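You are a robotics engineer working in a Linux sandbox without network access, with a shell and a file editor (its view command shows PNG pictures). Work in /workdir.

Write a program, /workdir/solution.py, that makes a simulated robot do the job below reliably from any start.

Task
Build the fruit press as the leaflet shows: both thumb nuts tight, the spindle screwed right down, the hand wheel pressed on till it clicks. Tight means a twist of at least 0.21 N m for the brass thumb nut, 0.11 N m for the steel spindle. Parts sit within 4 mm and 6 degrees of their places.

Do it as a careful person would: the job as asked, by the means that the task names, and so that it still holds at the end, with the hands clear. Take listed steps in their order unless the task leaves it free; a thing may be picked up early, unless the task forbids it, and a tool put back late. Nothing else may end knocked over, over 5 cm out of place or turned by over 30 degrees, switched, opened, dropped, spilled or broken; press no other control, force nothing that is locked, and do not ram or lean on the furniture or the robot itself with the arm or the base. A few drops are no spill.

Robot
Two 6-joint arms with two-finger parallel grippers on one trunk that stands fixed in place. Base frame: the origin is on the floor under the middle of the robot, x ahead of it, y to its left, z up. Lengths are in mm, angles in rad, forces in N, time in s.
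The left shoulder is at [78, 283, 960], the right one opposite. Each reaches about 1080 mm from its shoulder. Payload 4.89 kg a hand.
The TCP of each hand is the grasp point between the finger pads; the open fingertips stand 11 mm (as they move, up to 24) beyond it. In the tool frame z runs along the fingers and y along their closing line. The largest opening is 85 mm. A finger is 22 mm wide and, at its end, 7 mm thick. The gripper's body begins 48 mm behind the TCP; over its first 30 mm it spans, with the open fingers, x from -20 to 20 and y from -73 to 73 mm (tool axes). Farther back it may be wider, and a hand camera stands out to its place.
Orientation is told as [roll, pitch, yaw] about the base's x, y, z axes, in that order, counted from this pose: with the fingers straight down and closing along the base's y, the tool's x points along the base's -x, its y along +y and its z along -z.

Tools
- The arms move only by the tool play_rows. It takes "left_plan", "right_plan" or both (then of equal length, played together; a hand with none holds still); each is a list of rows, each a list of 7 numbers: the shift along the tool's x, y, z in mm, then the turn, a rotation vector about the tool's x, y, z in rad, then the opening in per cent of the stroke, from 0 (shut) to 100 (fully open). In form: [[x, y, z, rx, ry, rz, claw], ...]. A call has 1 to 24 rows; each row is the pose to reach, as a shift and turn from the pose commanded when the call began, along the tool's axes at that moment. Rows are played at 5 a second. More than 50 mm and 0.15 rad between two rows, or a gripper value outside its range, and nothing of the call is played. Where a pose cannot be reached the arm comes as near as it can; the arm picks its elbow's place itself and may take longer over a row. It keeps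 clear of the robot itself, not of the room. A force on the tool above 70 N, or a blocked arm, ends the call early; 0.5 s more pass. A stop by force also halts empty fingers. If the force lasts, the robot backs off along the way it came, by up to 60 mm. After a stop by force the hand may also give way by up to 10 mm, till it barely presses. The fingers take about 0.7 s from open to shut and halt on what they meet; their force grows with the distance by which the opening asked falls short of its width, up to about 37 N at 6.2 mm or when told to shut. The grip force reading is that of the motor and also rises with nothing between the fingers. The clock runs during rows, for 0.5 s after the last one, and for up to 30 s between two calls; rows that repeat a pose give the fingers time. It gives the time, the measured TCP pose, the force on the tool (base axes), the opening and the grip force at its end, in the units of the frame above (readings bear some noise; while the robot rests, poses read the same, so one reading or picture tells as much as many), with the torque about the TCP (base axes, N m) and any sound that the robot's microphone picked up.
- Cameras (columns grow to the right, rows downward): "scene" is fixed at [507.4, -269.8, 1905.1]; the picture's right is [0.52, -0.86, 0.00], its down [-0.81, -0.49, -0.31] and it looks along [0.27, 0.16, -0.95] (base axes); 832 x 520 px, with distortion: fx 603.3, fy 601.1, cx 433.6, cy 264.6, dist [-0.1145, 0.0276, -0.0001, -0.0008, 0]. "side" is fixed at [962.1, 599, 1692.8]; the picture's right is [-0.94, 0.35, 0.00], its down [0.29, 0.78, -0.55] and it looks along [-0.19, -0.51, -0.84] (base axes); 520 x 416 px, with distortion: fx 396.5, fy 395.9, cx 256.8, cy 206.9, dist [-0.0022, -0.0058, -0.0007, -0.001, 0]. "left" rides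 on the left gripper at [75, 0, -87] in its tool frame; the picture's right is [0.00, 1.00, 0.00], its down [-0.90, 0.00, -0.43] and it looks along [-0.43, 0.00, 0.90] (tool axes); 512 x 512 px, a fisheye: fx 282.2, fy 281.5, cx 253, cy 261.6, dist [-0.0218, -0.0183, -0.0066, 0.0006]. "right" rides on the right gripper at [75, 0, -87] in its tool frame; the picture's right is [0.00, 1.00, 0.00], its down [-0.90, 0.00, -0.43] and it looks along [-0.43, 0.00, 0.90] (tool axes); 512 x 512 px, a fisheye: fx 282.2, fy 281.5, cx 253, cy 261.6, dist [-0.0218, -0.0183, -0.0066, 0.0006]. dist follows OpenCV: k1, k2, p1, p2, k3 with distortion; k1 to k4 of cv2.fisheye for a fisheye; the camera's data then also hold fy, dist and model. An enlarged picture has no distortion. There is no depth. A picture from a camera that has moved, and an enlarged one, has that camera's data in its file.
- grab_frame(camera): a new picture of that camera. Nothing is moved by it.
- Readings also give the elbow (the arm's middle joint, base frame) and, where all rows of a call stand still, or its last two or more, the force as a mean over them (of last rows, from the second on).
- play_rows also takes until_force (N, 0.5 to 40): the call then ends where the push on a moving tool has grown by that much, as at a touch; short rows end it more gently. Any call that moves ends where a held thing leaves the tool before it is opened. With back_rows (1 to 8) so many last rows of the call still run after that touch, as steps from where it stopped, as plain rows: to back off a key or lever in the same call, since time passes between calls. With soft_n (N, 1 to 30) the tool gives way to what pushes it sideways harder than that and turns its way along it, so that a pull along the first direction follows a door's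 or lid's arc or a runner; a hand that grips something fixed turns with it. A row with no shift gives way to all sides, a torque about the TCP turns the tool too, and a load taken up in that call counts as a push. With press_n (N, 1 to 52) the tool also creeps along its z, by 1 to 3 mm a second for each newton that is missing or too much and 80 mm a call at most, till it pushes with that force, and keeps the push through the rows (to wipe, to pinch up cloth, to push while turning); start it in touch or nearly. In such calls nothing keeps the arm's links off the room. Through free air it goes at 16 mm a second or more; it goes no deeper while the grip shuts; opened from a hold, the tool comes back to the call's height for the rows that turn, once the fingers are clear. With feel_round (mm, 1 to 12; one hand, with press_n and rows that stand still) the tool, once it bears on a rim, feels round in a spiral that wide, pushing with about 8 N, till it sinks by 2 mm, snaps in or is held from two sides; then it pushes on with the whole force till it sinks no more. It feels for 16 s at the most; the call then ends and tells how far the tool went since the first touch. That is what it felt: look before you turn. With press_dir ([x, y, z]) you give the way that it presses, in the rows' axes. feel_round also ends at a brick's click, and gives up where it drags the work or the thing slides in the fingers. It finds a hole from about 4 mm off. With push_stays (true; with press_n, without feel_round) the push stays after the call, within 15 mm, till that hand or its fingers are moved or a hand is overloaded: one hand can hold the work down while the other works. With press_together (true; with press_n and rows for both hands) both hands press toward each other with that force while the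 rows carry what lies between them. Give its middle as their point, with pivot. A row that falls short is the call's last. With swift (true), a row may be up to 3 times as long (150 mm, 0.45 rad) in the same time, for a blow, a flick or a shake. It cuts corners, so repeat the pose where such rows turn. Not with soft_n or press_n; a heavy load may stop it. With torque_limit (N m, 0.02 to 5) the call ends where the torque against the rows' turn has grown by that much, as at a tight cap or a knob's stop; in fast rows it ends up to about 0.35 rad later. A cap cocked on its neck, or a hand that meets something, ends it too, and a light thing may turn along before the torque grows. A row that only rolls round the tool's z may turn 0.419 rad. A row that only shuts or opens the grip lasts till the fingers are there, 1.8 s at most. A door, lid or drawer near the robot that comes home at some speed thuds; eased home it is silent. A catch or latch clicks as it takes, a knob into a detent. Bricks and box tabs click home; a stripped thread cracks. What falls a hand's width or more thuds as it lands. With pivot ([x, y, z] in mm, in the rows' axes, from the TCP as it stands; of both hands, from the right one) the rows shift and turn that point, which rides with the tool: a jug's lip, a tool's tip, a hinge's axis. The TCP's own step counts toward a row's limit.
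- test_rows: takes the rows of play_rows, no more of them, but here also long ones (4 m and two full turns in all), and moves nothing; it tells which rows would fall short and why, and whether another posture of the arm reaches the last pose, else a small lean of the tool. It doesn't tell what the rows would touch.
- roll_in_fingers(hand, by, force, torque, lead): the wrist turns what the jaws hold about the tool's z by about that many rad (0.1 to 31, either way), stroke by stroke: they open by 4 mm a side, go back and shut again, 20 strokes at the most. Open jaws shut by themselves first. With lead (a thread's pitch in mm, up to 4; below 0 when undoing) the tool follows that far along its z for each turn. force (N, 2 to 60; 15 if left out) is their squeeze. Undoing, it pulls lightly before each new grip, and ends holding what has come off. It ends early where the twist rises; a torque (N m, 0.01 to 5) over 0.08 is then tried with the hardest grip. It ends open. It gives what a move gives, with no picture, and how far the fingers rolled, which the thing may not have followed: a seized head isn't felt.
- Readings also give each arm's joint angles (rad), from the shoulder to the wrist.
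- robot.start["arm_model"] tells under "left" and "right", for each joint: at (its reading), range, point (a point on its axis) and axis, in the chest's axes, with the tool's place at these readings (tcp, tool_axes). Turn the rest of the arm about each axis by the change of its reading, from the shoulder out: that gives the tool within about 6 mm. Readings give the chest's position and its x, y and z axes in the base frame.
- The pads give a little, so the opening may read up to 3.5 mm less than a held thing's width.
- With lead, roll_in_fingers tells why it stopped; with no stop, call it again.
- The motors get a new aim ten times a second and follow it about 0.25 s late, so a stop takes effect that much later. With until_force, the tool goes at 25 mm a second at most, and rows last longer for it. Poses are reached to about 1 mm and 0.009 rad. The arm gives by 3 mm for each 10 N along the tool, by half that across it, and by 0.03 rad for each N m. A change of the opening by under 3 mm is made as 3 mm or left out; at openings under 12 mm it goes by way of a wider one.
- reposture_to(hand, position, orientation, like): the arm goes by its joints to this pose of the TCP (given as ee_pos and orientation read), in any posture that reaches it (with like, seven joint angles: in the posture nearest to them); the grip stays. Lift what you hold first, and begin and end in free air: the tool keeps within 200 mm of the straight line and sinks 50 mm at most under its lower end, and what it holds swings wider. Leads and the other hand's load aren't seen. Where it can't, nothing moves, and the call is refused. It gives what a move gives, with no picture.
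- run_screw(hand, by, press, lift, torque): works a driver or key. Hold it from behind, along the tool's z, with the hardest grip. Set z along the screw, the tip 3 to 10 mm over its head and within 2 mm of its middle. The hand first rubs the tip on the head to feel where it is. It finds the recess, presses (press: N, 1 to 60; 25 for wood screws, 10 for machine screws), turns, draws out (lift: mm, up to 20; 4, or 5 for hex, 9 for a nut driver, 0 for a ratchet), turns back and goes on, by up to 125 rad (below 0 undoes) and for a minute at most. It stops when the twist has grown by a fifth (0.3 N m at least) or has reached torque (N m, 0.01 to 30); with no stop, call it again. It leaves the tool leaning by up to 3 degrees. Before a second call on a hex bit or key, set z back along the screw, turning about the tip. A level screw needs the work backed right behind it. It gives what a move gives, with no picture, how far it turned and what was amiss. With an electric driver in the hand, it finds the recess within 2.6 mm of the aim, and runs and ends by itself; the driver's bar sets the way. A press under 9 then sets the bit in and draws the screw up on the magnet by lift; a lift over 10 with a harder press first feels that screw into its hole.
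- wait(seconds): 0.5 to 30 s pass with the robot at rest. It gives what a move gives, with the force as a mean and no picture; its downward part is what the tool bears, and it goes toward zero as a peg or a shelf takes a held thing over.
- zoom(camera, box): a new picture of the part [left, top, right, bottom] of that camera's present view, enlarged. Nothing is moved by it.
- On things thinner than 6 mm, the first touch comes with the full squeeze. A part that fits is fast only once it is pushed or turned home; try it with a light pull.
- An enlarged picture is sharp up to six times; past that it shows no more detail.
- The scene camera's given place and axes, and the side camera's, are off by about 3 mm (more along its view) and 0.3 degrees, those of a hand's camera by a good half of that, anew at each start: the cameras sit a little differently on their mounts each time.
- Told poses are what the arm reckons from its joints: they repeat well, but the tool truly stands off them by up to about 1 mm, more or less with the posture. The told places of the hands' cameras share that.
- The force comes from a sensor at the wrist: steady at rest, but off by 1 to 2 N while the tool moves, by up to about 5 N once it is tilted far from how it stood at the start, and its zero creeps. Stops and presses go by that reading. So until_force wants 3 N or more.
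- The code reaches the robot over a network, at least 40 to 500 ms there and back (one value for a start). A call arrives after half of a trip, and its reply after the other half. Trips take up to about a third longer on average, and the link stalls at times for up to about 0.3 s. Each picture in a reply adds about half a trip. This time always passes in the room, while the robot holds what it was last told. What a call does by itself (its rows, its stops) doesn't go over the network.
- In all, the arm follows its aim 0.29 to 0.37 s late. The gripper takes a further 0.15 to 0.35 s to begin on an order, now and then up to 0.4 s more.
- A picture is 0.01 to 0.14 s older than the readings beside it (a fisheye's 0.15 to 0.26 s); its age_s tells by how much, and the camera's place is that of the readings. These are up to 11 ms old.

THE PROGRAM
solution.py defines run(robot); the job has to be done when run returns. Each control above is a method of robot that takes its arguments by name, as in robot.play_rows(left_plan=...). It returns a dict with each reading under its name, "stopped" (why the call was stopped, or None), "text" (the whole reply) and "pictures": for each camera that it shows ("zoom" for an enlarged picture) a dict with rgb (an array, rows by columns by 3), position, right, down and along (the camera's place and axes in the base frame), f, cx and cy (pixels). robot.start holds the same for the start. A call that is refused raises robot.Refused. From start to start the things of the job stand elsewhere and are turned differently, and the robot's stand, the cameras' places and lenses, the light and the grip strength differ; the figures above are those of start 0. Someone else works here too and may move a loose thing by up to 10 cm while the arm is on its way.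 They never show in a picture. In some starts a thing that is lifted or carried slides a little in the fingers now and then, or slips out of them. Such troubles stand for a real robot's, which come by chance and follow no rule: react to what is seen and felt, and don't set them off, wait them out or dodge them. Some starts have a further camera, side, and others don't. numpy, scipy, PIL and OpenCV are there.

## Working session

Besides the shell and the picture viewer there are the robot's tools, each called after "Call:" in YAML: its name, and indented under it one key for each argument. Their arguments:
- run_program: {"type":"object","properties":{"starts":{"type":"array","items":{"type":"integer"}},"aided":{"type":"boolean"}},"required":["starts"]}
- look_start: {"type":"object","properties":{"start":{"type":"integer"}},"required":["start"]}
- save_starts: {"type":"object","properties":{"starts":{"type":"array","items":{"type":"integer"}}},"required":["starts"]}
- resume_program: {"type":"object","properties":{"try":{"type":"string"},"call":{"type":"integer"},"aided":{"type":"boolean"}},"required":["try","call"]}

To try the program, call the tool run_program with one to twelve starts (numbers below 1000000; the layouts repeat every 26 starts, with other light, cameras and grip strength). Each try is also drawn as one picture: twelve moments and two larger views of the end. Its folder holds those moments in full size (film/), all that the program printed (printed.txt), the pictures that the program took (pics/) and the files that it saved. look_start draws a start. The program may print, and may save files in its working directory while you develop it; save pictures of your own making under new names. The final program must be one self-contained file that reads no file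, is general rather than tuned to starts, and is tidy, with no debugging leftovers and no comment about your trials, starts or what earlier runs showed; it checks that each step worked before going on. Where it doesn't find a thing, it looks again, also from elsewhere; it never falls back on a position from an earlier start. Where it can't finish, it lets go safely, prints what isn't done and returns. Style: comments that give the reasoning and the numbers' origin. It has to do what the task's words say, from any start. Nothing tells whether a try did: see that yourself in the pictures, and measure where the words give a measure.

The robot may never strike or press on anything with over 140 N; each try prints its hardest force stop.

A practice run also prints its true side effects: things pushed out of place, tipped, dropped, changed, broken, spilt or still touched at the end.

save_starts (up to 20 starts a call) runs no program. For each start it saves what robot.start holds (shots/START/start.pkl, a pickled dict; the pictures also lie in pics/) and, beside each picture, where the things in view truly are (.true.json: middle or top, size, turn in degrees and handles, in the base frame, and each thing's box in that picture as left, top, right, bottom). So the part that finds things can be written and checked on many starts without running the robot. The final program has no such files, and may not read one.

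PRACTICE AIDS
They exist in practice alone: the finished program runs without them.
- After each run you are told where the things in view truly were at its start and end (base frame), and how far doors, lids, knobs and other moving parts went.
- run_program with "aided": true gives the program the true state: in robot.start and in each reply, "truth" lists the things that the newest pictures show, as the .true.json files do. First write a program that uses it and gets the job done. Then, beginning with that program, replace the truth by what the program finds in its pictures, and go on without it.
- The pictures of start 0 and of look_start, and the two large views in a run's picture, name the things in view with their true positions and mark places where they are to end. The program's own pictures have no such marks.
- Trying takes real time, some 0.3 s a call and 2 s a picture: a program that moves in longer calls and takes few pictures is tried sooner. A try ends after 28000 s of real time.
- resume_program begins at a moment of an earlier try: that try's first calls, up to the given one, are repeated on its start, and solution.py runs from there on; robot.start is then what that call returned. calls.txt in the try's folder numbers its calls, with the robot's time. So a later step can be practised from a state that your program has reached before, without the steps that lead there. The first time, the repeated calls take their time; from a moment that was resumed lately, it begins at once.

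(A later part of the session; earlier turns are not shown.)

Call:
run_program:
  starts: [130,131,132,133,134,135,136,137,138,139,140,141]
  aided: true

```text
start 130: the program ran to its end; ended at 1355 s after 417 calls; force stops 0; side effects: none; picture: runs/027_start130/film.png
truly, at the start (base frame, mm): green press pan middle [779.0, -44.0, 839.0], turned -86.0 degrees; slotted basket ring middle [850.0, -259.0, 748.0], turned -68.0 degrees; oak stave middle [735.0, 236.0, 795.0], turned 4.0 degrees; oak stave middle [738.0, 194.0, 795.0], turned 4.0 degrees; oak stave middle [741.0, 152.0, 795.0], turned 4.0 degrees; oak stave middle [744.0, 110.0, 795.0], turned 4.0 degrees; oak stave middle [845.0, 238.0, 795.0], turned 0.0 degrees; oak stave middle [845.0, 196.0, 795.0], turned 0.0 degrees; oak stave middle [845.0, 154.0, 795.0], turned 0.0 degrees; oak stave middle [845.0, 112.0, 795.0], turned 0.0 degrees; steel top hoop middle [877.0, -456.0, 747.0], turned -59.0 degrees; press plate middle [703.0, -236.0, 792.0], turned -84.0 degrees; green cross bar middle [845.0, 354.0, 750.0], turned 39.0 degrees; brass thumb nut middle [647.0, -330.0, 747.0], turned -144.0 degrees; brass thumb nut middle [609.0, -187.0, 747.0], turned -73.0 degrees; steel spindle middle [723.0, -355.0, 779.0], turned -86.0 degrees
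truly, at the end (base frame, mm): green press pan middle [779.0, -44.0, 839.0], turned -86.0 degrees; slotted basket ring middle [790.0, -42.0, 784.0], turned 4.0 degrees; oak stave middle [752.0, -10.0, 826.0], turned -131.0 degrees; oak stave middle [789.0, 184.0, 777.0], turned -14.0 degrees; oak stave middle [786.0, 8.0, 826.0], turned 4.0 degrees; oak stave middle [827.0, -75.0, 826.0], turned 50.0 degrees; oak stave middle [793.0, -93.0, 826.0], turned -176.0 degrees; oak stave middle [785.0, 154.0, 777.0], turned 122.0 degrees; oak stave middle [840.0, -39.0, 826.0], turned -86.0 degrees; oak stave middle [823.0, -4.0, 826.0], turned -41.0 degrees; steel top hoop middle [877.0, -456.0, 747.0], turned -59.0 degrees; press plate middle [703.0, -236.0, 792.0], turned -84.0 degrees; green cross bar middle [845.0, 354.0, 750.0], turned 39.0 degrees; brass thumb nut middle [647.0, -330.0, 747.0], turned -144.0 degrees; brass thumb nut middle [609.0, -187.0, 747.0], turned -73.0 degrees; steel spindle middle [723.0, -355.0, 779.0], turned -86.0 degrees
Taking stock: the stave slipped out of the fingers.
Taking stock: the stave does not lie where it seemed to.
Taking stock: the stave does not lie where it seemed to.
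Taking stock: the stave does not lie where it seemed to.
Taking stock: the stave slipped out of the fingers.
Taking stock: the stave does not show where it should be.
Taking stock: the stave does not lie where it seemed to.
Taking stock: the stave does not lie where it seemed to.
Taking stock: the stave does not lie where it seemed to.
Taking stock: the stave does not lie where it seemed to.
Taking stock: the stave does not lie where it seemed to.
Taking stock: the stave does not lie where it seemed to.
Not finished: the stave does not lie where it seemed to. Still to fit: stave, stave, hoop, plate, bar, nut, nut, spindle, wheel.

start 131: the program ran to its end; ended at 1233 s after 387 calls; force stops 0; side effects: none; picture: runs/027_start131/film.png
truly, at the start (base frame, mm): green press pan middle [795.0, -138.0, 839.0], turned -89.0 degrees; slotted basket ring middle [860.0, -350.0, 748.0], turned 125.0 degrees; oak stave middle [753.0, 174.0, 795.0], turned -13.0 degrees; oak stave middle [744.0, 133.0, 795.0], turned -13.0 degrees; oak stave middle [735.0, 92.0, 795.0], turned -13.0 degrees; oak stave middle [726.0, 51.0, 795.0], turned -13.0 degrees; oak stave middle [878.0, 162.0, 795.0], turned 18.0 degrees; oak stave middle [891.0, 122.0, 795.0], turned 18.0 degrees; oak stave middle [905.0, 82.0, 795.0], turned 18.0 degrees; oak stave middle [918.0, 42.0, 795.0], turned 18.0 degrees; steel top hoop middle [873.0, -601.0, 747.0], turned 82.0 degrees; press plate middle [708.0, -311.0, 792.0], turned -86.0 degrees; green cross bar middle [863.0, 270.0, 750.0], turned 17.0 degrees; brass thumb nut middle [657.0, -400.0, 747.0], turned -4.0 degrees; brass thumb nut middle [627.0, -233.0, 747.0], turned 35.0 degrees; steel spindle middle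 [729.0, -422.0, 779.0], turned -88.0 degrees
truly, at the end (base frame, mm): green press pan middle [795.0, -138.0, 839.0], turned -89.0 degrees; slotted basket ring middle [807.0, -138.0, 784.0], turned -134.0 degrees; oak stave middle [807.0, -188.0, 826.0], turned -179.0 degrees; oak stave middle [843.0, -172.0, 826.0], turned 46.0 degrees; oak stave middle [806.0, -88.0, 826.0], turned 1.0 degrees; oak stave middle [770.0, -103.0, 826.0], turned 47.0 degrees; oak stave middle [841.0, -102.0, 826.0], turned -44.0 degrees; oak stave middle [756.0, -138.0, 826.0], turned -89.0 degrees; oak stave middle [857.0, -137.0, 826.0], turned 91.0 degrees; oak stave middle [930.0, -34.0, 744.0], turned 14.0 degrees; steel top hoop middle [873.0, -601.0, 747.0], turned 82.0 degrees; press plate middle [708.0, -311.0, 792.0], turned -86.0 degrees; green cross bar middle [863.0, 270.0, 750.0], turned 17.0 degrees; brass thumb nut middle [657.0, -400.0, 747.0], turned -4.0 degrees; brass thumb nut middle [627.0, -233.0, 747.0], turned 35.0 degrees; steel spindle middle [729.0, -422.0, 779.0], turned -88.0 degrees
Taking stock: the stave slipped out of the fingers.
Taking stock: the stave slipped out of the fingers.
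Taking stock: the fingers shut to 0 mm on the stave.
Taking stock: the fingers shut to 0 mm on the stave.
Taking stock: the fingers shut to 0 mm on the stave.
Taking stock: the stave does not show where it should be.
Taking stock: the stave does not lie where it seemed to.
Taking stock: the stave does not lie where it seemed to.
Taking stock: the stave does not show where it should be.
Not finished: the stave does not lie where it seemed to. Still to fit: stave, hoop, plate, bar, nut, nut, spindle, wheel.

start 132: the program ran to its end; ended at 847 s after 296 calls; force stops 0; side effects: none; picture: runs/027_start132/film.png
truly, at the start (base frame, mm): green press pan middle [798.0, -56.0, 839.0], turned -97.0 degrees; slotted basket ring middle [872.0, -257.0, 748.0], turned -84.0 degrees; oak stave middle [706.0, 277.0, 795.0], turned 21.0 degrees; oak stave middle [721.0, 238.0, 795.0], turned 21.0 degrees; oak stave middle [736.0, 199.0, 795.0], turned 21.0 degrees; oak stave middle [751.0, 160.0, 795.0], turned 21.0 degrees; oak stave middle [837.0, 246.0, 795.0], turned 15.0 degrees; oak stave middle [848.0, 205.0, 795.0], turned 15.0 degrees; oak stave middle [858.0, 164.0, 795.0], turned 15.0 degrees; oak stave middle [869.0, 124.0, 795.0], turned 15.0 degrees; steel top hoop middle [853.0, -476.0, 747.0], turned 9.0 degrees; press plate middle [707.0, -236.0, 792.0], turned -91.0 degrees; green cross bar middle [598.0, 77.0, 750.0], turned 88.0 degrees; brass thumb nut middle [623.0, -291.0, 747.0], turned -75.0 degrees; brass thumb nut middle [630.0, -158.0, 747.0], turned -69.0 degrees; steel spindle middle [698.0, -362.0, 779.0], turned -72.0 degrees
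truly, at the end (base frame, mm): green press pan middle [798.0, -56.0, 839.0], turned -97.0 degrees; slotted basket ring middle [810.0, -58.0, 784.0], turned -52.0 degrees; oak stave middle [706.0, 277.0, 795.0], turned 21.0 degrees; oak stave middle [721.0, 238.0, 795.0], turned 21.0 degrees; oak stave middle [816.0, -9.0, 826.0], turned -7.0 degrees; oak stave middle [841.0, -97.0, 826.0], turned 38.0 degrees; oak stave middle [849.0, -27.0, 826.0], turned -52.0 degrees; oak stave middle [804.0, -107.0, 826.0], turned -7.0 degrees; oak stave middle [859.0, -64.0, 826.0], turned 83.0 degrees; oak stave middle [872.0, 149.0, 801.0], turned 5.0 degrees; steel top hoop middle [853.0, -476.0, 747.0], turned 9.0 degrees; press plate middle [707.0, -236.0, 792.0], turned -91.0 degrees; green cross bar middle [598.0, 77.0, 750.0], turned 88.0 degrees; brass thumb nut middle [623.0, -291.0, 747.0], turned -75.0 degrees; brass thumb nut middle [630.0, -158.0, 747.0], turned -69.0 degrees; steel spindle middle [698.0, -362.0, 779.0], turned -72.0 degrees
Taking stock: the stave slipped out of the fingers.
Taking stock: the stave does not show where it should be.
Taking stock: the stave does not lie where it seemed to.
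Taking stock: the stave does not lie where it seemed to.
Taking stock: the stave does not lie where it seemed to.
Taking stock: the stave does not lie where it seemed to.
Taking stock: the stave does not lie where it seemed to.
Taking stock: the stave does not lie where it seemed to.
Not finished: the stave does not lie where it seemed to. Still to fit: stave, stave, stave, hoop, plate, bar, nut, nut, spindle, wheel.

start 133: the program ran to its end; ended at 1097 s after 450 calls; force stops 0; side effects: none; picture: runs/027_start133/film.png
truly, at the start (base frame, mm): green press pan middle [784.0, -10.0, 839.0], turned -90.0 degrees; slotted basket ring middle [845.0, -259.0, 748.0], turned -96.0 degrees; oak stave middle [753.0, 320.0, 795.0], turned 1.0 degrees; oak stave middle [753.0, 278.0, 795.0], turned 1.0 degrees; oak stave middle [754.0, 236.0, 795.0], turned 1.0 degrees; oak stave middle [754.0, 194.0, 795.0], turned 1.0 degrees; oak stave middle [912.0, 301.0, 795.0], turned 15.0 degrees; oak stave middle [923.0, 261.0, 795.0], turned 15.0 degrees; oak stave middle [934.0, 220.0, 795.0], turned 15.0 degrees; oak stave middle [945.0, 180.0, 795.0], turned 15.0 degrees; steel top hoop middle [872.0, -460.0, 747.0], turned -92.0 degrees; press plate middle [624.0, -218.0, 792.0], turned -178.0 degrees; green cross bar middle [647.0, 269.0, 750.0], turned -75.0 degrees; brass thumb nut middle [653.0, -347.0, 747.0], turned -37.0 degrees; brass thumb nut middle [622.0, -147.0, 747.0], turned -91.0 degrees; steel spindle middle [725.0, -178.0, 753.0], turned -111.0 degrees
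truly, at the end (base frame, mm): green press pan middle [743.0, -38.0, 839.0], turned -88.0 degrees; slotted basket ring middle [755.0, -38.0, 784.0], turned -88.0 degrees; oak stave middle [719.0, -4.0, 826.0], turned 47.0 degrees; oak stave middle [746.0, 212.0, 766.0], turned 4.0 degrees; oak stave middle [753.0, 12.0, 826.0], turned 2.0 degrees; oak stave middle [789.0, -2.0, 826.0], turned -43.0 degrees; oak stave middle [805.0, -37.0, 826.0], turned -88.0 degrees; oak stave middle [791.0, -73.0, 826.0], turned 47.0 degrees; oak stave middle [907.0, 135.0, 744.0], turned 26.0 degrees; oak stave middle [757.0, -88.0, 826.0], turned 2.0 degrees; steel top hoop middle [872.0, -460.0, 747.0], turned -92.0 degrees; press plate middle [624.0, -218.0, 792.0], turned -178.0 degrees; green cross bar middle [647.0, 269.0, 750.0], turned -75.0 degrees; brass thumb nut middle [653.0, -347.0, 747.0], turned -37.0 degrees; brass thumb nut middle [622.0, -147.0, 747.0], turned -91.0 degrees; steel spindle middle [725.0, -178.0, 753.0], turned -111.0 degrees
Taking stock: the fingers shut to 21 mm on the ring.
Taking stock: the right arm has no clear way.
Taking stock: the stave slipped out of the fingers.
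Taking stock: the stave slipped out of the fingers.
Taking stock: the fingers shut to 0 mm on the stave.
Taking stock: the fingers shut to 0 mm on the stave.
Taking stock: the stave does not show where it should be.
Taking stock: the fingers shut to 0 mm on the stave.
Taking stock: the fingers shut to 0 mm on the stave.
Taking stock: the fingers shut to 0 mm on the stave.
Taking stock: the fingers shut to 0 mm on the stave.
Not finished: the stave does not show where it should be. Still to fit: stave, stave, hoop, plate, bar, nut, nut, spindle, wheel.

start 134: the program ran to its end; ended at 1365 s after 474 calls; force stops 0; side effects: none; picture: runs/027_start134/film.png
truly, at the start (base frame, mm): green press pan middle [837.0, -90.0, 839.0], turned -93.0 degrees; slotted basket ring middle [902.0, -389.0, 748.0], turned -11.0 degrees; oak stave middle [807.0, 202.0, 795.0], turned -2.0 degrees; oak stave middle [805.0, 160.0, 795.0], turned -2.0 degrees; oak stave middle [804.0, 118.0, 795.0], turned -2.0 degrees; oak stave middle [803.0, 76.0, 795.0], turned -2.0 degrees; oak stave middle [934.0, 226.0, 795.0], turned -3.0 degrees; oak stave middle [932.0, 184.0, 795.0], turned -3.0 degrees; oak stave middle [930.0, 142.0, 795.0], turned -3.0 degrees; oak stave middle [927.0, 100.0, 795.0], turned -3.0 degrees; steel top hoop middle [918.0, -592.0, 747.0], turned -136.0 degrees; press plate middle [764.0, -261.0, 792.0], turned -93.0 degrees; green cross bar middle [724.0, 219.0, 750.0], turned -93.0 degrees; brass thumb nut middle [691.0, -351.0, 747.0], turned 169.0 degrees; brass thumb nut middle [680.0, -249.0, 747.0], turned 40.0 degrees; steel spindle middle [775.0, -412.0, 779.0], turned -85.0 degrees
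truly, at the end (base frame, mm): green press pan middle [769.0, -77.0, 839.0], turned -92.0 degrees; slotted basket ring middle [780.0, -77.0, 784.0], turned 86.0 degrees; oak stave middle [830.0, -81.0, 826.0], turned 86.0 degrees; oak stave middle [819.0, -45.0, 826.0], turned -49.0 degrees; oak stave middle [810.0, -112.0, 827.0], turned 41.0 degrees; oak stave middle [784.0, -27.0, 826.0], turned -4.0 degrees; oak stave middle [777.0, -127.0, 826.0], turned -4.0 degrees; oak stave middle [850.0, 148.0, 744.0], turned -180.0 degrees; oak stave middle [812.0, 122.0, 777.0], turned -75.0 degrees; oak stave middle [848.0, 62.0, 771.0], turned -2.0 degrees; steel top hoop middle [918.0, -592.0, 747.0], turned -136.0 degrees; press plate middle [764.0, -261.0, 792.0], turned -93.0 degrees; green cross bar middle [724.0, 219.0, 750.0], turned -93.0 degrees; brass thumb nut middle [691.0, -351.0, 747.0], turned 169.0 degrees; brass thumb nut middle [680.0, -249.0, 747.0], turned 40.0 degrees; steel spindle middle [775.0, -412.0, 779.0], turned -85.0 degrees
Taking stock: the stave slipped out of the fingers.
Taking stock: the fingers shut to 0 mm on the stave.
Taking stock: the stave does not show where it should be.
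Taking stock: the stave stops 13 mm short of its place.
Taking stock: the stave sits 14.3 mm off its place.
Taking stock: the stave slipped out of the fingers.
Taking stock: no hand can get at the stave.
Taking stock: the stave does not show where it should be.
Taking stock: no hand can get at the stave.
Taking stock: no hand can get at the stave.
Taking stock: no hand can get at the stave.
Taking stock: the stave does not show where it should be.
Taking stock: no hand can get at the stave.
Not finished: the stave does not show where it should be. Still to fit: stave, stave, stave, hoop, plate, bar, nut, nut, spindle, wheel.

start 135: the program ran to its end; ended at 1023 s after 557 calls; force stops 0; side effects: none; picture: runs/027_start135/film.png
truly, at the start (base frame, mm): green press pan middle [719.0, -14.0, 839.0], turned 92.0 degrees; slotted basket ring middle [866.0, -223.0, 748.0], turned -108.0 degrees; oak stave middle [771.0, 321.0, 795.0], turned -3.0 degrees; oak stave middle [769.0, 279.0, 795.0], turned -3.0 degrees; oak stave middle [766.0, 237.0, 795.0], turned -3.0 degrees; oak stave middle [764.0, 195.0, 795.0], turned -3.0 degrees; oak stave middle [868.0, 280.0, 795.0], turned 29.0 degrees; oak stave middle [889.0, 244.0, 795.0], turned 29.0 degrees; oak stave middle [909.0, 207.0, 795.0], turned 29.0 degrees; oak stave middle [930.0, 170.0, 795.0], turned 29.0 degrees; steel top hoop middle [860.0, -394.0, 747.0], turned 21.0 degrees; press plate middle [715.0, -180.0, 792.0], turned -90.0 degrees; green cross bar middle [641.0, 211.0, 750.0], turned 74.0 degrees; brass thumb nut middle [730.0, -267.0, 747.0], turned 151.0 degrees; brass thumb nut middle [632.0, -199.0, 747.0], turned -152.0 degrees; steel spindle middle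 [711.0, -332.0, 779.0], turned -86.0 degrees
truly, at the end (base frame, mm): green press pan middle [719.0, -14.0, 839.0], turned 92.0 degrees; slotted basket ring middle [708.0, -15.0, 784.0], turned -43.0 degrees; oak stave middle [929.0, 172.0, 795.0], turned -151.0 degrees; oak stave middle [710.0, -65.0, 826.0], turned 2.0 degrees; oak stave middle [766.0, 237.0, 795.0], turned -3.0 degrees; oak stave middle [764.0, 195.0, 795.0], turned -3.0 degrees; oak stave middle [674.0, -51.0, 826.0], turned -43.0 degrees; oak stave middle [658.0, -16.0, 826.0], turned -88.0 degrees; oak stave middle [672.0, 19.0, 826.0], turned 47.0 degrees; oak stave middle [706.0, 35.0, 826.0], turned -178.0 degrees; steel top hoop middle [860.0, -394.0, 747.0], turned 21.0 degrees; press plate middle [715.0, -180.0, 792.0], turned -90.0 degrees; green cross bar middle [641.0, 211.0, 750.0], turned 74.0 degrees; brass thumb nut middle [730.0, -267.0, 747.0], turned 151.0 degrees; brass thumb nut middle [632.0, -199.0, 747.0], turned -152.0 degrees; steel spindle middle [711.0, -332.0, 779.0], turned -86.0 degrees
Taking stock: the stave slipped out of the fingers.
Taking stock: the fingers shut to 0 mm on the stave.
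Taking stock: the fingers shut to 0 mm on the stave.
Taking stock: the stave stops 23 mm short of its place.
Taking stock: the stave stops 22 mm short of its place.
Taking stock: the stave stops 22 mm short of its place.
Taking stock: the stave stops 22 mm short of its place.
Taking stock: the stave stops 21 mm short of its place.
Taking stock: the stave stops 22 mm short of its place.
Taking stock: the stave stops 20 mm short of its place.
Not finished: the stave stops 21 mm short of its place. Still to fit: stave, stave, stave, hoop, plate, bar, nut, nut, spindle, wheel.

start 136: the program ran to its end; ended at 969 s after 311 calls; force stops 0; side effects: none; picture: runs/027_start136/film.png
truly, at the start (base frame, mm): green press pan middle [796.0, -140.0, 839.0], turned -88.0 degrees; slotted basket ring middle [877.0, -394.0, 748.0], turned -3.0 degrees; oak stave middle [759.0, 147.0, 795.0], turned 2.0 degrees; oak stave middle [761.0, 105.0, 795.0], turned 2.0 degrees; oak stave middle [762.0, 63.0, 795.0], turned 2.0 degrees; oak stave middle [764.0, 21.0, 795.0], turned 2.0 degrees; oak stave middle [873.0, 164.0, 795.0], turned 4.0 degrees; oak stave middle [875.0, 122.0, 795.0], turned 4.0 degrees; oak stave middle [878.0, 80.0, 795.0], turned 4.0 degrees; oak stave middle [881.0, 38.0, 795.0], turned 4.0 degrees; steel top hoop middle [848.0, -590.0, 747.0], turned -171.0 degrees; press plate middle [730.0, -320.0, 792.0], turned -65.0 degrees; green cross bar middle [686.0, 140.0, 750.0], turned 86.0 degrees; brass thumb nut middle [631.0, -413.0, 747.0], turned -102.0 degrees; brass thumb nut middle [638.0, -256.0, 747.0], turned 27.0 degrees; steel spindle middle [779.0, -471.0, 753.0], turned 168.0 degrees
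truly, at the end (base frame, mm): green press pan middle [796.0, -140.0, 839.0], turned -88.0 degrees; slotted basket ring middle [807.0, -140.0, 784.0], turned 93.0 degrees; oak stave middle [770.0, -106.0, 826.0], turned 48.0 degrees; oak stave middle [773.0, 1.0, 780.0], turned 11.0 degrees; oak stave middle [804.0, -90.0, 826.0], turned 2.0 degrees; oak stave middle [844.0, -173.0, 826.0], turned 48.0 degrees; oak stave middle [840.0, -103.0, 826.0], turned -42.0 degrees; oak stave middle [870.0, -10.0, 744.0], turned -78.0 degrees; oak stave middle [857.0, -137.0, 826.0], turned -87.0 degrees; oak stave middle [809.0, -190.0, 826.0], turned -178.0 degrees; steel top hoop middle [848.0, -590.0, 747.0], turned -171.0 degrees; press plate middle [730.0, -320.0, 792.0], turned -65.0 degrees; green cross bar middle [686.0, 140.0, 750.0], turned 86.0 degrees; brass thumb nut middle [631.0, -413.0, 747.0], turned -102.0 degrees; brass thumb nut middle [638.0, -256.0, 747.0], turned 27.0 degrees; steel spindle middle [779.0, -471.0, 753.0], turned 168.0 degrees
Taking stock: the stave slipped out of the fingers.
Taking stock: the stave slipped out of the fingers.
Taking stock: no hand can get at the stave.
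Taking stock: no hand can get at the stave.
Taking stock: no hand can get at the stave.
Taking stock: no hand can get at the stave.
Taking stock: no hand can get at the stave.
Taking stock: no hand can get at the stave.
Taking stock: no hand can get at the stave.
Not finished: no hand can get at the stave. Still to fit: stave, stave, hoop, plate, bar, nut, nut, spindle, wheel.

start 137: the program ran to its end; ended at 489 s after 185 calls; force stops 0; side effects: none; picture: runs/027_start137/film.png
truly, at the start (base frame, mm): green press pan middle [805.0, -99.0, 839.0], turned -99.0 degrees; slotted basket ring middle [869.0, -304.0, 748.0], turned -175.0 degrees; oak stave middle [710.0, 186.0, 795.0], turned -27.0 degrees; oak stave middle [691.0, 148.0, 795.0], turned -27.0 degrees; oak stave middle [673.0, 111.0, 795.0], turned -27.0 degrees; oak stave middle [654.0, 73.0, 795.0], turned -27.0 degrees; oak stave middle [845.0, 188.0, 795.0], turned 0.0 degrees; oak stave middle [845.0, 146.0, 795.0], turned 0.0 degrees; oak stave middle [845.0, 104.0, 795.0], turned 0.0 degrees; oak stave middle [845.0, 62.0, 795.0], turned 0.0 degrees; steel top hoop middle [848.0, -592.0, 747.0], turned 32.0 degrees; press plate middle [724.0, -301.0, 792.0], turned -96.0 degrees; green cross bar middle [868.0, 285.0, 750.0], turned 25.0 degrees; brass thumb nut middle [633.0, -292.0, 747.0], turned 38.0 degrees; brass thumb nut middle [621.0, -218.0, 747.0], turned -178.0 degrees; steel spindle middle [833.0, -448.0, 753.0], turned -19.0 degrees
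truly, at the end (base frame, mm): green press pan middle [765.0, -98.0, 839.0], turned -98.0 degrees; slotted basket ring middle [775.0, -100.0, 784.0], turned -98.0 degrees; oak stave middle [710.0, 186.0, 795.0], turned -27.0 degrees; oak stave middle [691.0, 148.0, 795.0], turned -27.0 degrees; oak stave middle [673.0, 111.0, 795.0], turned -27.0 degrees; oak stave middle [654.0, 73.0, 795.0], turned -27.0 degrees; oak stave middle [845.0, 188.0, 795.0], turned 0.0 degrees; oak stave middle [846.0, 146.0, 795.0], turned 0.0 degrees; oak stave middle [846.0, 61.0, 795.0], turned 0.0 degrees; oak stave middle [768.0, -149.0, 826.0], turned -8.0 degrees; steel top hoop middle [848.0, -592.0, 747.0], turned 32.0 degrees; press plate middle [724.0, -301.0, 792.0], turned -96.0 degrees; green cross bar middle [868.0, 285.0, 750.0], turned 25.0 degrees; brass thumb nut middle [633.0, -292.0, 747.0], turned 38.0 degrees; brass thumb nut middle [621.0, -218.0, 747.0], turned -178.0 degrees; steel spindle middle [833.0, -448.0, 753.0], turned -19.0 degrees
Taking stock: the stave slipped out of the fingers.
Taking stock: the stave stops 17 mm short of its place.
Taking stock: the stave stops 15 mm short of its place.
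Taking stock: the stave stops 16 mm short of its place.
Taking stock: the stave stops 17 mm short of its place.
Taking stock: the stave stops 15 mm short of its place.
Taking stock: the stave stops 16 mm short of its place.
Not finished: the stave stops 17 mm short of its place. Still to fit: stave, stave, stave, stave, stave, stave, stave, hoop, plate, bar, nut, nut, spindle, wheel.
The hands are not yet clear: the stave stops 15 mm short of its place.
The hands are not yet clear: the stave stops 16 mm short of its place.

start 138: the program ran to its end; ended at 1076 s after 343 calls; force stops 0; side effects: none; picture: runs/027_start138/film.png
truly, at the start (base frame, mm): green press pan middle [830.0, -107.0, 839.0], turned -92.0 degrees; slotted basket ring middle [914.0, -329.0, 748.0], turned 81.0 degrees; oak stave middle [804.0, 207.0, 795.0], turned 6.0 degrees; oak stave middle [808.0, 165.0, 795.0], turned 6.0 degrees; oak stave middle [812.0, 123.0, 795.0], turned 6.0 degrees; oak stave middle [816.0, 81.0, 795.0], turned 6.0 degrees; oak stave middle [924.0, 184.0, 795.0], turned 21.0 degrees; oak stave middle [940.0, 145.0, 795.0], turned 21.0 degrees; oak stave middle [955.0, 106.0, 795.0], turned 21.0 degrees; oak stave middle [970.0, 67.0, 795.0], turned 21.0 degrees; steel top hoop middle [936.0, -572.0, 747.0], turned -121.0 degrees; press plate middle [693.0, -275.0, 792.0], turned -87.0 degrees; green cross bar middle [710.0, 191.0, 750.0], turned 81.0 degrees; brass thumb nut middle [673.0, -399.0, 747.0], turned 123.0 degrees; brass thumb nut middle [656.0, -82.0, 747.0], turned 86.0 degrees; steel spindle middle [777.0, -309.0, 753.0], turned 88.0 degrees
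truly, at the end (base frame, mm): green press pan middle [800.0, -138.0, 839.0], turned -99.0 degrees; slotted basket ring middle [811.0, -140.0, 784.0], turned 126.0 degrees; oak stave middle [762.0, -131.0, 826.0], turned 81.0 degrees; oak stave middle [781.0, -100.0, 826.0], turned 36.0 degrees; oak stave middle [841.0, -180.0, 826.0], turned 36.0 degrees; oak stave middle [861.0, -147.0, 826.0], turned -99.0 degrees; oak stave middle [852.0, -110.0, 826.0], turned -54.0 degrees; oak stave middle [875.0, 86.0, 768.0], turned 6.0 degrees; oak stave middle [818.0, -91.0, 826.0], turned -9.0 degrees; oak stave middle [803.0, -189.0, 826.0], turned -10.0 degrees; steel top hoop middle [936.0, -572.0, 747.0], turned -121.0 degrees; press plate middle [693.0, -275.0, 792.0], turned -87.0 degrees; green cross bar middle [710.0, 191.0, 750.0], turned 81.0 degrees; brass thumb nut middle [673.0, -399.0, 747.0], turned 123.0 degrees; brass thumb nut middle [656.0, -82.0, 747.0], turned 86.0 degrees; steel spindle middle [777.0, -309.0, 753.0], turned 88.0 degrees
Taking stock: the stave slipped out of the fingers.
Taking stock: the stave slipped out of the fingers.
Taking stock: no hand can get at the stave.
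Taking stock: the stave does not show where it should be.
Taking stock: no hand can get at the stave.
Taking stock: no hand can get at the stave.
Taking stock: no hand can get at the stave.
Taking stock: no hand can get at the stave.
Taking stock: no hand can get at the stave.
Not finished: no hand can get at the stave. Still to fit: stave, hoop, plate, bar, nut, nut, spindle, wheel.

start 139: the program ran to its end; ended at 1129 s after 419 calls; force stops 0; side effects: none; picture: runs/027_start139/film.png
truly, at the start (base frame, mm): green press pan middle [775.0, -68.0, 839.0], turned -91.0 degrees; slotted basket ring middle [847.0, -256.0, 748.0], turned -82.0 degrees; oak stave middle [755.0, 289.0, 795.0], turned 6.0 degrees; oak stave middle [760.0, 247.0, 795.0], turned 6.0 degrees; oak stave middle [764.0, 206.0, 795.0], turned 6.0 degrees; oak stave middle [768.0, 164.0, 795.0], turned 6.0 degrees; oak stave middle [921.0, 255.0, 795.0], turned -7.0 degrees; oak stave middle [915.0, 213.0, 795.0], turned -7.0 degrees; oak stave middle [910.0, 171.0, 795.0], turned -7.0 degrees; oak stave middle [905.0, 130.0, 795.0], turned -7.0 degrees; steel top hoop middle [832.0, -513.0, 747.0], turned -110.0 degrees; press plate middle [714.0, -235.0, 792.0], turned -93.0 degrees; green cross bar middle [633.0, 212.0, 750.0], turned -85.0 degrees; brass thumb nut middle [619.0, -222.0, 747.0], turned 134.0 degrees; brass thumb nut middle [618.0, -127.0, 747.0], turned 46.0 degrees; steel spindle middle [821.0, -385.0, 753.0], turned -121.0 degrees
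truly, at the end (base frame, mm): green press pan middle [775.0, -68.0, 839.0], turned -91.0 degrees; slotted basket ring middle [786.0, -68.0, 784.0], turned -46.0 degrees; oak stave middle [752.0, -33.0, 826.0], turned 44.0 degrees; oak stave middle [760.0, 242.0, 795.0], turned 6.0 degrees; oak stave middle [823.0, -34.0, 826.0], turned -46.0 degrees; oak stave middle [821.0, -104.0, 826.0], turned 44.0 degrees; oak stave middle [785.0, -118.0, 826.0], turned -1.0 degrees; oak stave middle [836.0, -69.0, 826.0], turned -91.0 degrees; oak stave middle [939.0, 11.0, 744.0], turned 58.0 degrees; oak stave middle [787.0, -19.0, 826.0], turned -1.0 degrees; steel top hoop middle [832.0, -513.0, 747.0], turned -110.0 degrees; press plate middle [714.0, -235.0, 792.0], turned -93.0 degrees; green cross bar middle [633.0, 212.0, 750.0], turned -85.0 degrees; brass thumb nut middle [619.0, -222.0, 747.0], turned 134.0 degrees; brass thumb nut middle [618.0, -127.0, 747.0], turned 46.0 degrees; steel spindle middle [821.0, -385.0, 753.0], turned -121.0 degrees
Taking stock: the stave slipped out of the fingers.
Taking stock: the fingers shut to 0 mm on the stave.
Taking stock: the stave does not show where it should be.
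Taking stock: the stave slipped out of the fingers.
Taking stock: the stave slipped out of the fingers.
Taking stock: the fingers shut to 0 mm on the stave.
Taking stock: the fingers shut to 0 mm on the stave.
Taking stock: the fingers shut to 0 mm on the stave.
Taking stock: the fingers shut to 0 mm on the stave.
Taking stock: the fingers shut to 0 mm on the stave.
Taking stock: the fingers shut to 0 mm on the stave.
Taking stock: the fingers shut to 0 mm on the stave.
Not finished: the fingers shut to 0 mm on the stave. Still to fit: stave, stave, hoop, plate, bar, nut, nut, spindle, wheel.

start 140: the program ran to its end; ended at 1144 s after 368 calls; force stops 0; side effects: none; picture: runs/027_start140/film.png
truly, at the start (base frame, mm): green press pan middle [845.0, -4.0, 839.0], turned -88.0 degrees; slotted basket ring middle [927.0, -190.0, 748.0], turned -88.0 degrees; oak stave middle [801.0, 282.0, 795.0], turned -1.0 degrees; oak stave middle [801.0, 240.0, 795.0], turned -1.0 degrees; oak stave middle [800.0, 198.0, 795.0], turned -1.0 degrees; oak stave middle [800.0, 156.0, 795.0], turned -1.0 degrees; oak stave middle [920.0, 324.0, 795.0], turned -9.0 degrees; oak stave middle [913.0, 283.0, 795.0], turned -9.0 degrees; oak stave middle [906.0, 241.0, 795.0], turned -9.0 degrees; oak stave middle [899.0, 200.0, 795.0], turned -9.0 degrees; steel top hoop middle [908.0, -433.0, 747.0], turned -169.0 degrees; press plate middle [790.0, -176.0, 792.0], turned -86.0 degrees; green cross bar middle [707.0, 256.0, 750.0], turned 109.0 degrees; brass thumb nut middle [683.0, -196.0, 747.0], turned 121.0 degrees; brass thumb nut middle [677.0, -116.0, 747.0], turned -49.0 degrees; steel spindle middle [814.0, -287.0, 779.0], turned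 -73.0 degrees
truly, at the end (base frame, mm): green press pan middle [760.0, -4.0, 839.0], turned -88.0 degrees; slotted basket ring middle [771.0, -4.0, 784.0], turned -42.0 degrees; oak stave middle [805.0, 33.0, 826.0], turned -42.0 degrees; oak stave middle [769.0, 45.0, 826.0], turned 3.0 degrees; oak stave middle [714.0, 129.0, 744.0], turned -111.0 degrees; oak stave middle [734.0, 29.0, 826.0], turned 48.0 degrees; oak stave middle [774.0, -55.0, 826.0], turned 3.0 degrees; oak stave middle [907.0, 284.0, 797.0], turned -9.0 degrees; oak stave middle [809.0, -38.0, 826.0], turned 48.0 degrees; oak stave middle [821.0, -2.0, 826.0], turned -87.0 degrees; steel top hoop middle [908.0, -433.0, 747.0], turned -169.0 degrees; press plate middle [790.0, -176.0, 792.0], turned -86.0 degrees; green cross bar middle [707.0, 256.0, 750.0], turned 109.0 degrees; brass thumb nut middle [683.0, -196.0, 747.0], turned 121.0 degrees; brass thumb nut middle [677.0, -116.0, 747.0], turned -49.0 degrees; steel spindle middle [814.0, -287.0, 779.0], turned -73.0 degrees
Taking stock: the stave slipped out of the fingers.
Taking stock: the stave slipped out of the fingers.
Taking stock: the stave slipped out of the fingers.
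Taking stock: the stave does not lie where it seemed to.
Taking stock: the stave does not lie where it seemed to.
Taking stock: the stave does not lie where it seemed to.
Taking stock: the fingers shut to 0 mm on the stave.
Taking stock: no hand can get at the stave.
Taking stock: the stave does not show where it should be.
Taking stock: the stave does not show where it should be.
Taking stock: no hand can get at the stave.
Taking stock: no hand can get at the stave.
Taking stock: no hand can get at the stave.
Not finished: no hand can get at the stave. Still to fit: stave, stave, hoop, plate, bar, nut, nut, spindle, wheel.

start 141: the program ran to its end; ended at 2599 s after 851 calls; force stops 0; side effects: none; picture: runs/027_start141/film.png
truly, at the start (base frame, mm): green press pan middle [781.0, -53.0, 839.0], turned -87.0 degrees; slotted basket ring middle [861.0, -266.0, 748.0], turned -75.0 degrees; oak stave middle [760.0, 234.0, 795.0], turned -4.0 degrees; oak stave middle [757.0, 192.0, 795.0], turned -4.0 degrees; oak stave middle [754.0, 150.0, 795.0], turned -4.0 degrees; oak stave middle [751.0, 108.0, 795.0], turned -4.0 degrees; oak stave middle [905.0, 245.0, 795.0], turned 21.0 degrees; oak stave middle [920.0, 206.0, 795.0], turned 21.0 degrees; oak stave middle [935.0, 167.0, 795.0], turned 21.0 degrees; oak stave middle [950.0, 128.0, 795.0], turned 21.0 degrees; steel top hoop middle [864.0, -447.0, 747.0], turned -112.0 degrees; press plate middle [698.0, -223.0, 792.0], turned -98.0 degrees; green cross bar middle [670.0, 186.0, 750.0], turned -79.0 degrees; brass thumb nut middle [656.0, -317.0, 747.0], turned -95.0 degrees; brass thumb nut middle [617.0, -165.0, 747.0], turned 105.0 degrees; steel spindle middle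 [719.0, -329.0, 779.0], turned -85.0 degrees
truly, at the end (base frame, mm): green press pan middle [781.0, -53.0, 839.0], turned -88.0 degrees; slotted basket ring middle [792.0, -52.0, 784.0], turned 2.0 degrees; oak stave middle [742.0, -54.0, 826.0], turned -88.0 degrees; oak stave middle [758.0, -89.0, 826.0], turned -43.0 degrees; oak stave middle [829.0, -86.0, 826.0], turned 47.0 degrees; oak stave middle [756.0, -18.0, 826.0], turned 47.0 degrees; oak stave middle [827.0, -16.0, 826.0], turned -43.0 degrees; oak stave middle [842.0, -51.0, 826.0], turned -88.0 degrees; oak stave middle [794.0, -103.0, 826.0], turned 2.0 degrees; oak stave middle [790.0, -2.0, 826.0], turned 2.0 degrees; steel top hoop middle [792.0, -52.0, 870.0], turned -66.0 degrees; press plate middle [792.0, -53.0, 834.0], turned -164.0 degrees; green cross bar middle [792.0, -52.0, 915.0], turned -87.0 degrees; brass thumb nut middle [788.0, 33.0, 930.0], turned -92.0 degrees; brass thumb nut middle [795.0, -137.0, 930.0], turned 81.0 degrees; steel spindle middle [792.0, -52.0, 921.0], turned -51.0 degrees
Taking stock: the stave slipped out of the fingers.
Taking stock: the stave slipped out of the fingers.
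Taking stock: the stave does not show where it should be.
Taking stock: the stave does not show where it should be.
Taking stock: the stave does not show where it should be.
Taking stock: the stave sits 8.4 mm off its place.
Taking stock: the stave slipped out of the fingers.
Taking stock: no hand can get at the stave.
Taking stock: the stave stops 14 mm short of its place.
Taking stock: the stave stops 14 mm short of its place.
Taking stock: the stave stops 14 mm short of its place.
Taking stock: the stave does not show where it should be.
Taking stock: no hand can bring the stave to its place.
Taking stock: the plate slipped out of the fingers.
Taking stock: the nut slipped out of the fingers.
Taking stock: the nut slipped out of the fingers.
```

```bash
cd /workdir && cat > dev/lg2.sh <<'E'
#!/bin/bash
# lg2.sh run start [lines]: from first INJECT on, with finds
f=/workdir/runs/$(printf %03d $1)_start$2/log.txt
sed -n '/INJECT/,$p' $f | grep -v ' cost \| see [0-9]* ring\|^ \|scene \(pan\|hoop\|bar\|wheel\|plate\|block\|nut\|spindle\|rack\)' | sed -e 's/stopped in row \([0-9]*\) ([a-z]* hand): the force on the tool changed.*tool got/TOUCH/' -e 's/, /,/g' -e 's/-0\.0\b/0/g' -e 's/\.0\b//g' -e 's/\([0-9][0-9]\)\.[0-9]\([],]\)/\1\2/g' | sed -n "${3:-1,\$}p"
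E
chmod +x dev/lg2.sh; dev/lg2.sh 27 137 1,22; echo; dev/lg2.sh 27 135 1,42
```

```text
#84 INJECT stave 4
#87 TROUBLE the stave slipped out of the fingers
#101 find rack [844,125,740,0,0,0.2] 0.88
#101 scene stave 0.72 [844,104,748,0,0,179]
#101 scene stave 0.10 [809,-132,779,0,0,38]
#101 scene stave 0.18 [849,60,748,0,0,0.1]
#101 scene stave 0.71 [844,104,748,0,0,-0.6]
#101 find stave [841,104,759,0.6,-0.8,-1.1] 0.66
#101 lost []
#103 find stave [840,106,759,0,0.1,-3.8] 0.48
#103 see 30 stave 0.48 [840,106,759,0,0.1,-3.8] d [-4.6,2.2,11,0.2,0,175] ERR[-4,2,12]
#103 PLAN stave right 0.26 8
#108 see 31 stave 0.44 [833,104,759,0,0.1,-2.1] d [-7,-1.8,0,0,0,1.8] ERR[-11,0,12]
#111 gripped 8.10 [0.2,0.3,-0.7]
#116 see 32 stave 0.67 [799,-143,800,-5.1,-1.8,-141] d [-7.4,-5.7,-6.6,-2.5,3.1,-0.3] ERR[4,4,5]
#119 lowered TOUCH 16.88 [0.1,1.4,1] 8.10
#121 TROUBLE the stave stops 17 mm short of its place
#125 see 34 stave 0.69 [845,62,774,0,1.1,0.2] d [0.6,-0.1,-1.3,-0.1,1,0.1] ERR[-4,-1,4] TILT4
#126 see 35 rack 0.91 [845,124,740,0,0,0.2] d [1.3,-0.7,0.6,0,0,-0.1] 
#128 lowered TOUCH 15.41 [-0.2,-0.1,1] 8.10
#130 TROUBLE the stave stops 15 mm short of its place
#132 see 36 stave 0.68 [845,62,775,0.2,0,0.1] d [-0.1,-0.1,0,-0.1,0,0] ERR[-4,0,3] TILT3

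#108 INJECT stave 4
#111 TROUBLE the stave slipped out of the fingers
#121 find rack [767,260,740,0,0,176] 0.64
#121 scene stave 0.59 [771,323,748,0.1,0,-3.5]
#121 scene stave 0.28 [702,-59,779,0,0,2.3]
#121 scene stave 0.19 [931,167,748,0,0,29]
#121 scene stave 0.16 [914,201,748,0,0,29]
#121 scene stave 0.17 [886,248,748,0,0,29]
#121 scene stave 0.15 [871,278,748,0,0,29]
#121 scene stave 0.60 [771,323,748,0,0,176]
#121 find stave [769,322,760,-0.4,-5.4,177] 0.64
#121 lost []
#123 find stave [765,321,760,-0.4,0.5,173] 0.44
#123 see 40 stave 0.44 [765,321,760,-0.4,0.5,173] d [-6.2,-1.2,12,-0.4,-0.2,-3.6] ERR[-7,1,13]
#123 PLAN stave left 0.79 8
#125 see 41 stave 0.41 [774,318,760,-0.4,-0.2,-9.5] d [9.8,-2.8,0,0,0,-2.5] ERR[3,-2,13]
#128 gripped 0.00 [0.1,-1.4,0.6]
#128 TROUBLE the fingers shut to 0 mm on the stave
#138 scene stave 0.59 [769,316,760,-0.4,-0.3,-8.9]
#138 scene stave 0.28 [701,-60,779,0,0,2.3]
#138 scene stave 0.18 [931,171,748,0,0,29]
#138 scene stave 0.15 [913,203,748,0,0,29]
#138 scene stave 0.14 [893,240,748,0,0,29]
#138 scene stave 0.15 [872,277,748,0,0,29]
#138 scene stave 0.60 [771,323,748,0,0,176]
#138 find stave [769,322,760,-0.3,-5.4,177] 0.66
#138 lost []
#140 find stave [770,320,763,-7.5,1.2,172] 0.51
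#140 see 59 stave 0.51 [770,320,763,-7.5,1.2,172] d [-0.8,-2.3,15,-0.9,-4.9,-3.5] ERR[-6,1,15]
#140 PLAN stave left -0.52 8
#142 see 60 stave 0.47 [777,320,763,-0.7,-5,-3.9] d [7.3,-0.3,0,0,0,3] ERR[2,0,15]
#145 gripped 0.00 [1.7,-0.1,0.3]
#145 TROUBLE the fingers shut to 0 mm on the stave
#155 scene stave 0.56 [775,314,763,-0.7,-5,-4.2]
#155 scene stave 0.25 [703,-58,779,0,0,2.4]
#155 scene stave 0.22 [930,170,748,0,0,29]
#155 scene stave 0.19 [911,204,748,0,0,29]
#155 scene stave 0.14 [892,240,748,0,0,29]
#155 scene stave 0.15 [871,278,748,0,0,29]
#155 scene stave 0.58 [771,323,748,0,0,176]
#155 find stave [769,322,760,-0.3,-5.4,177] 0.62
#155 lost []
```

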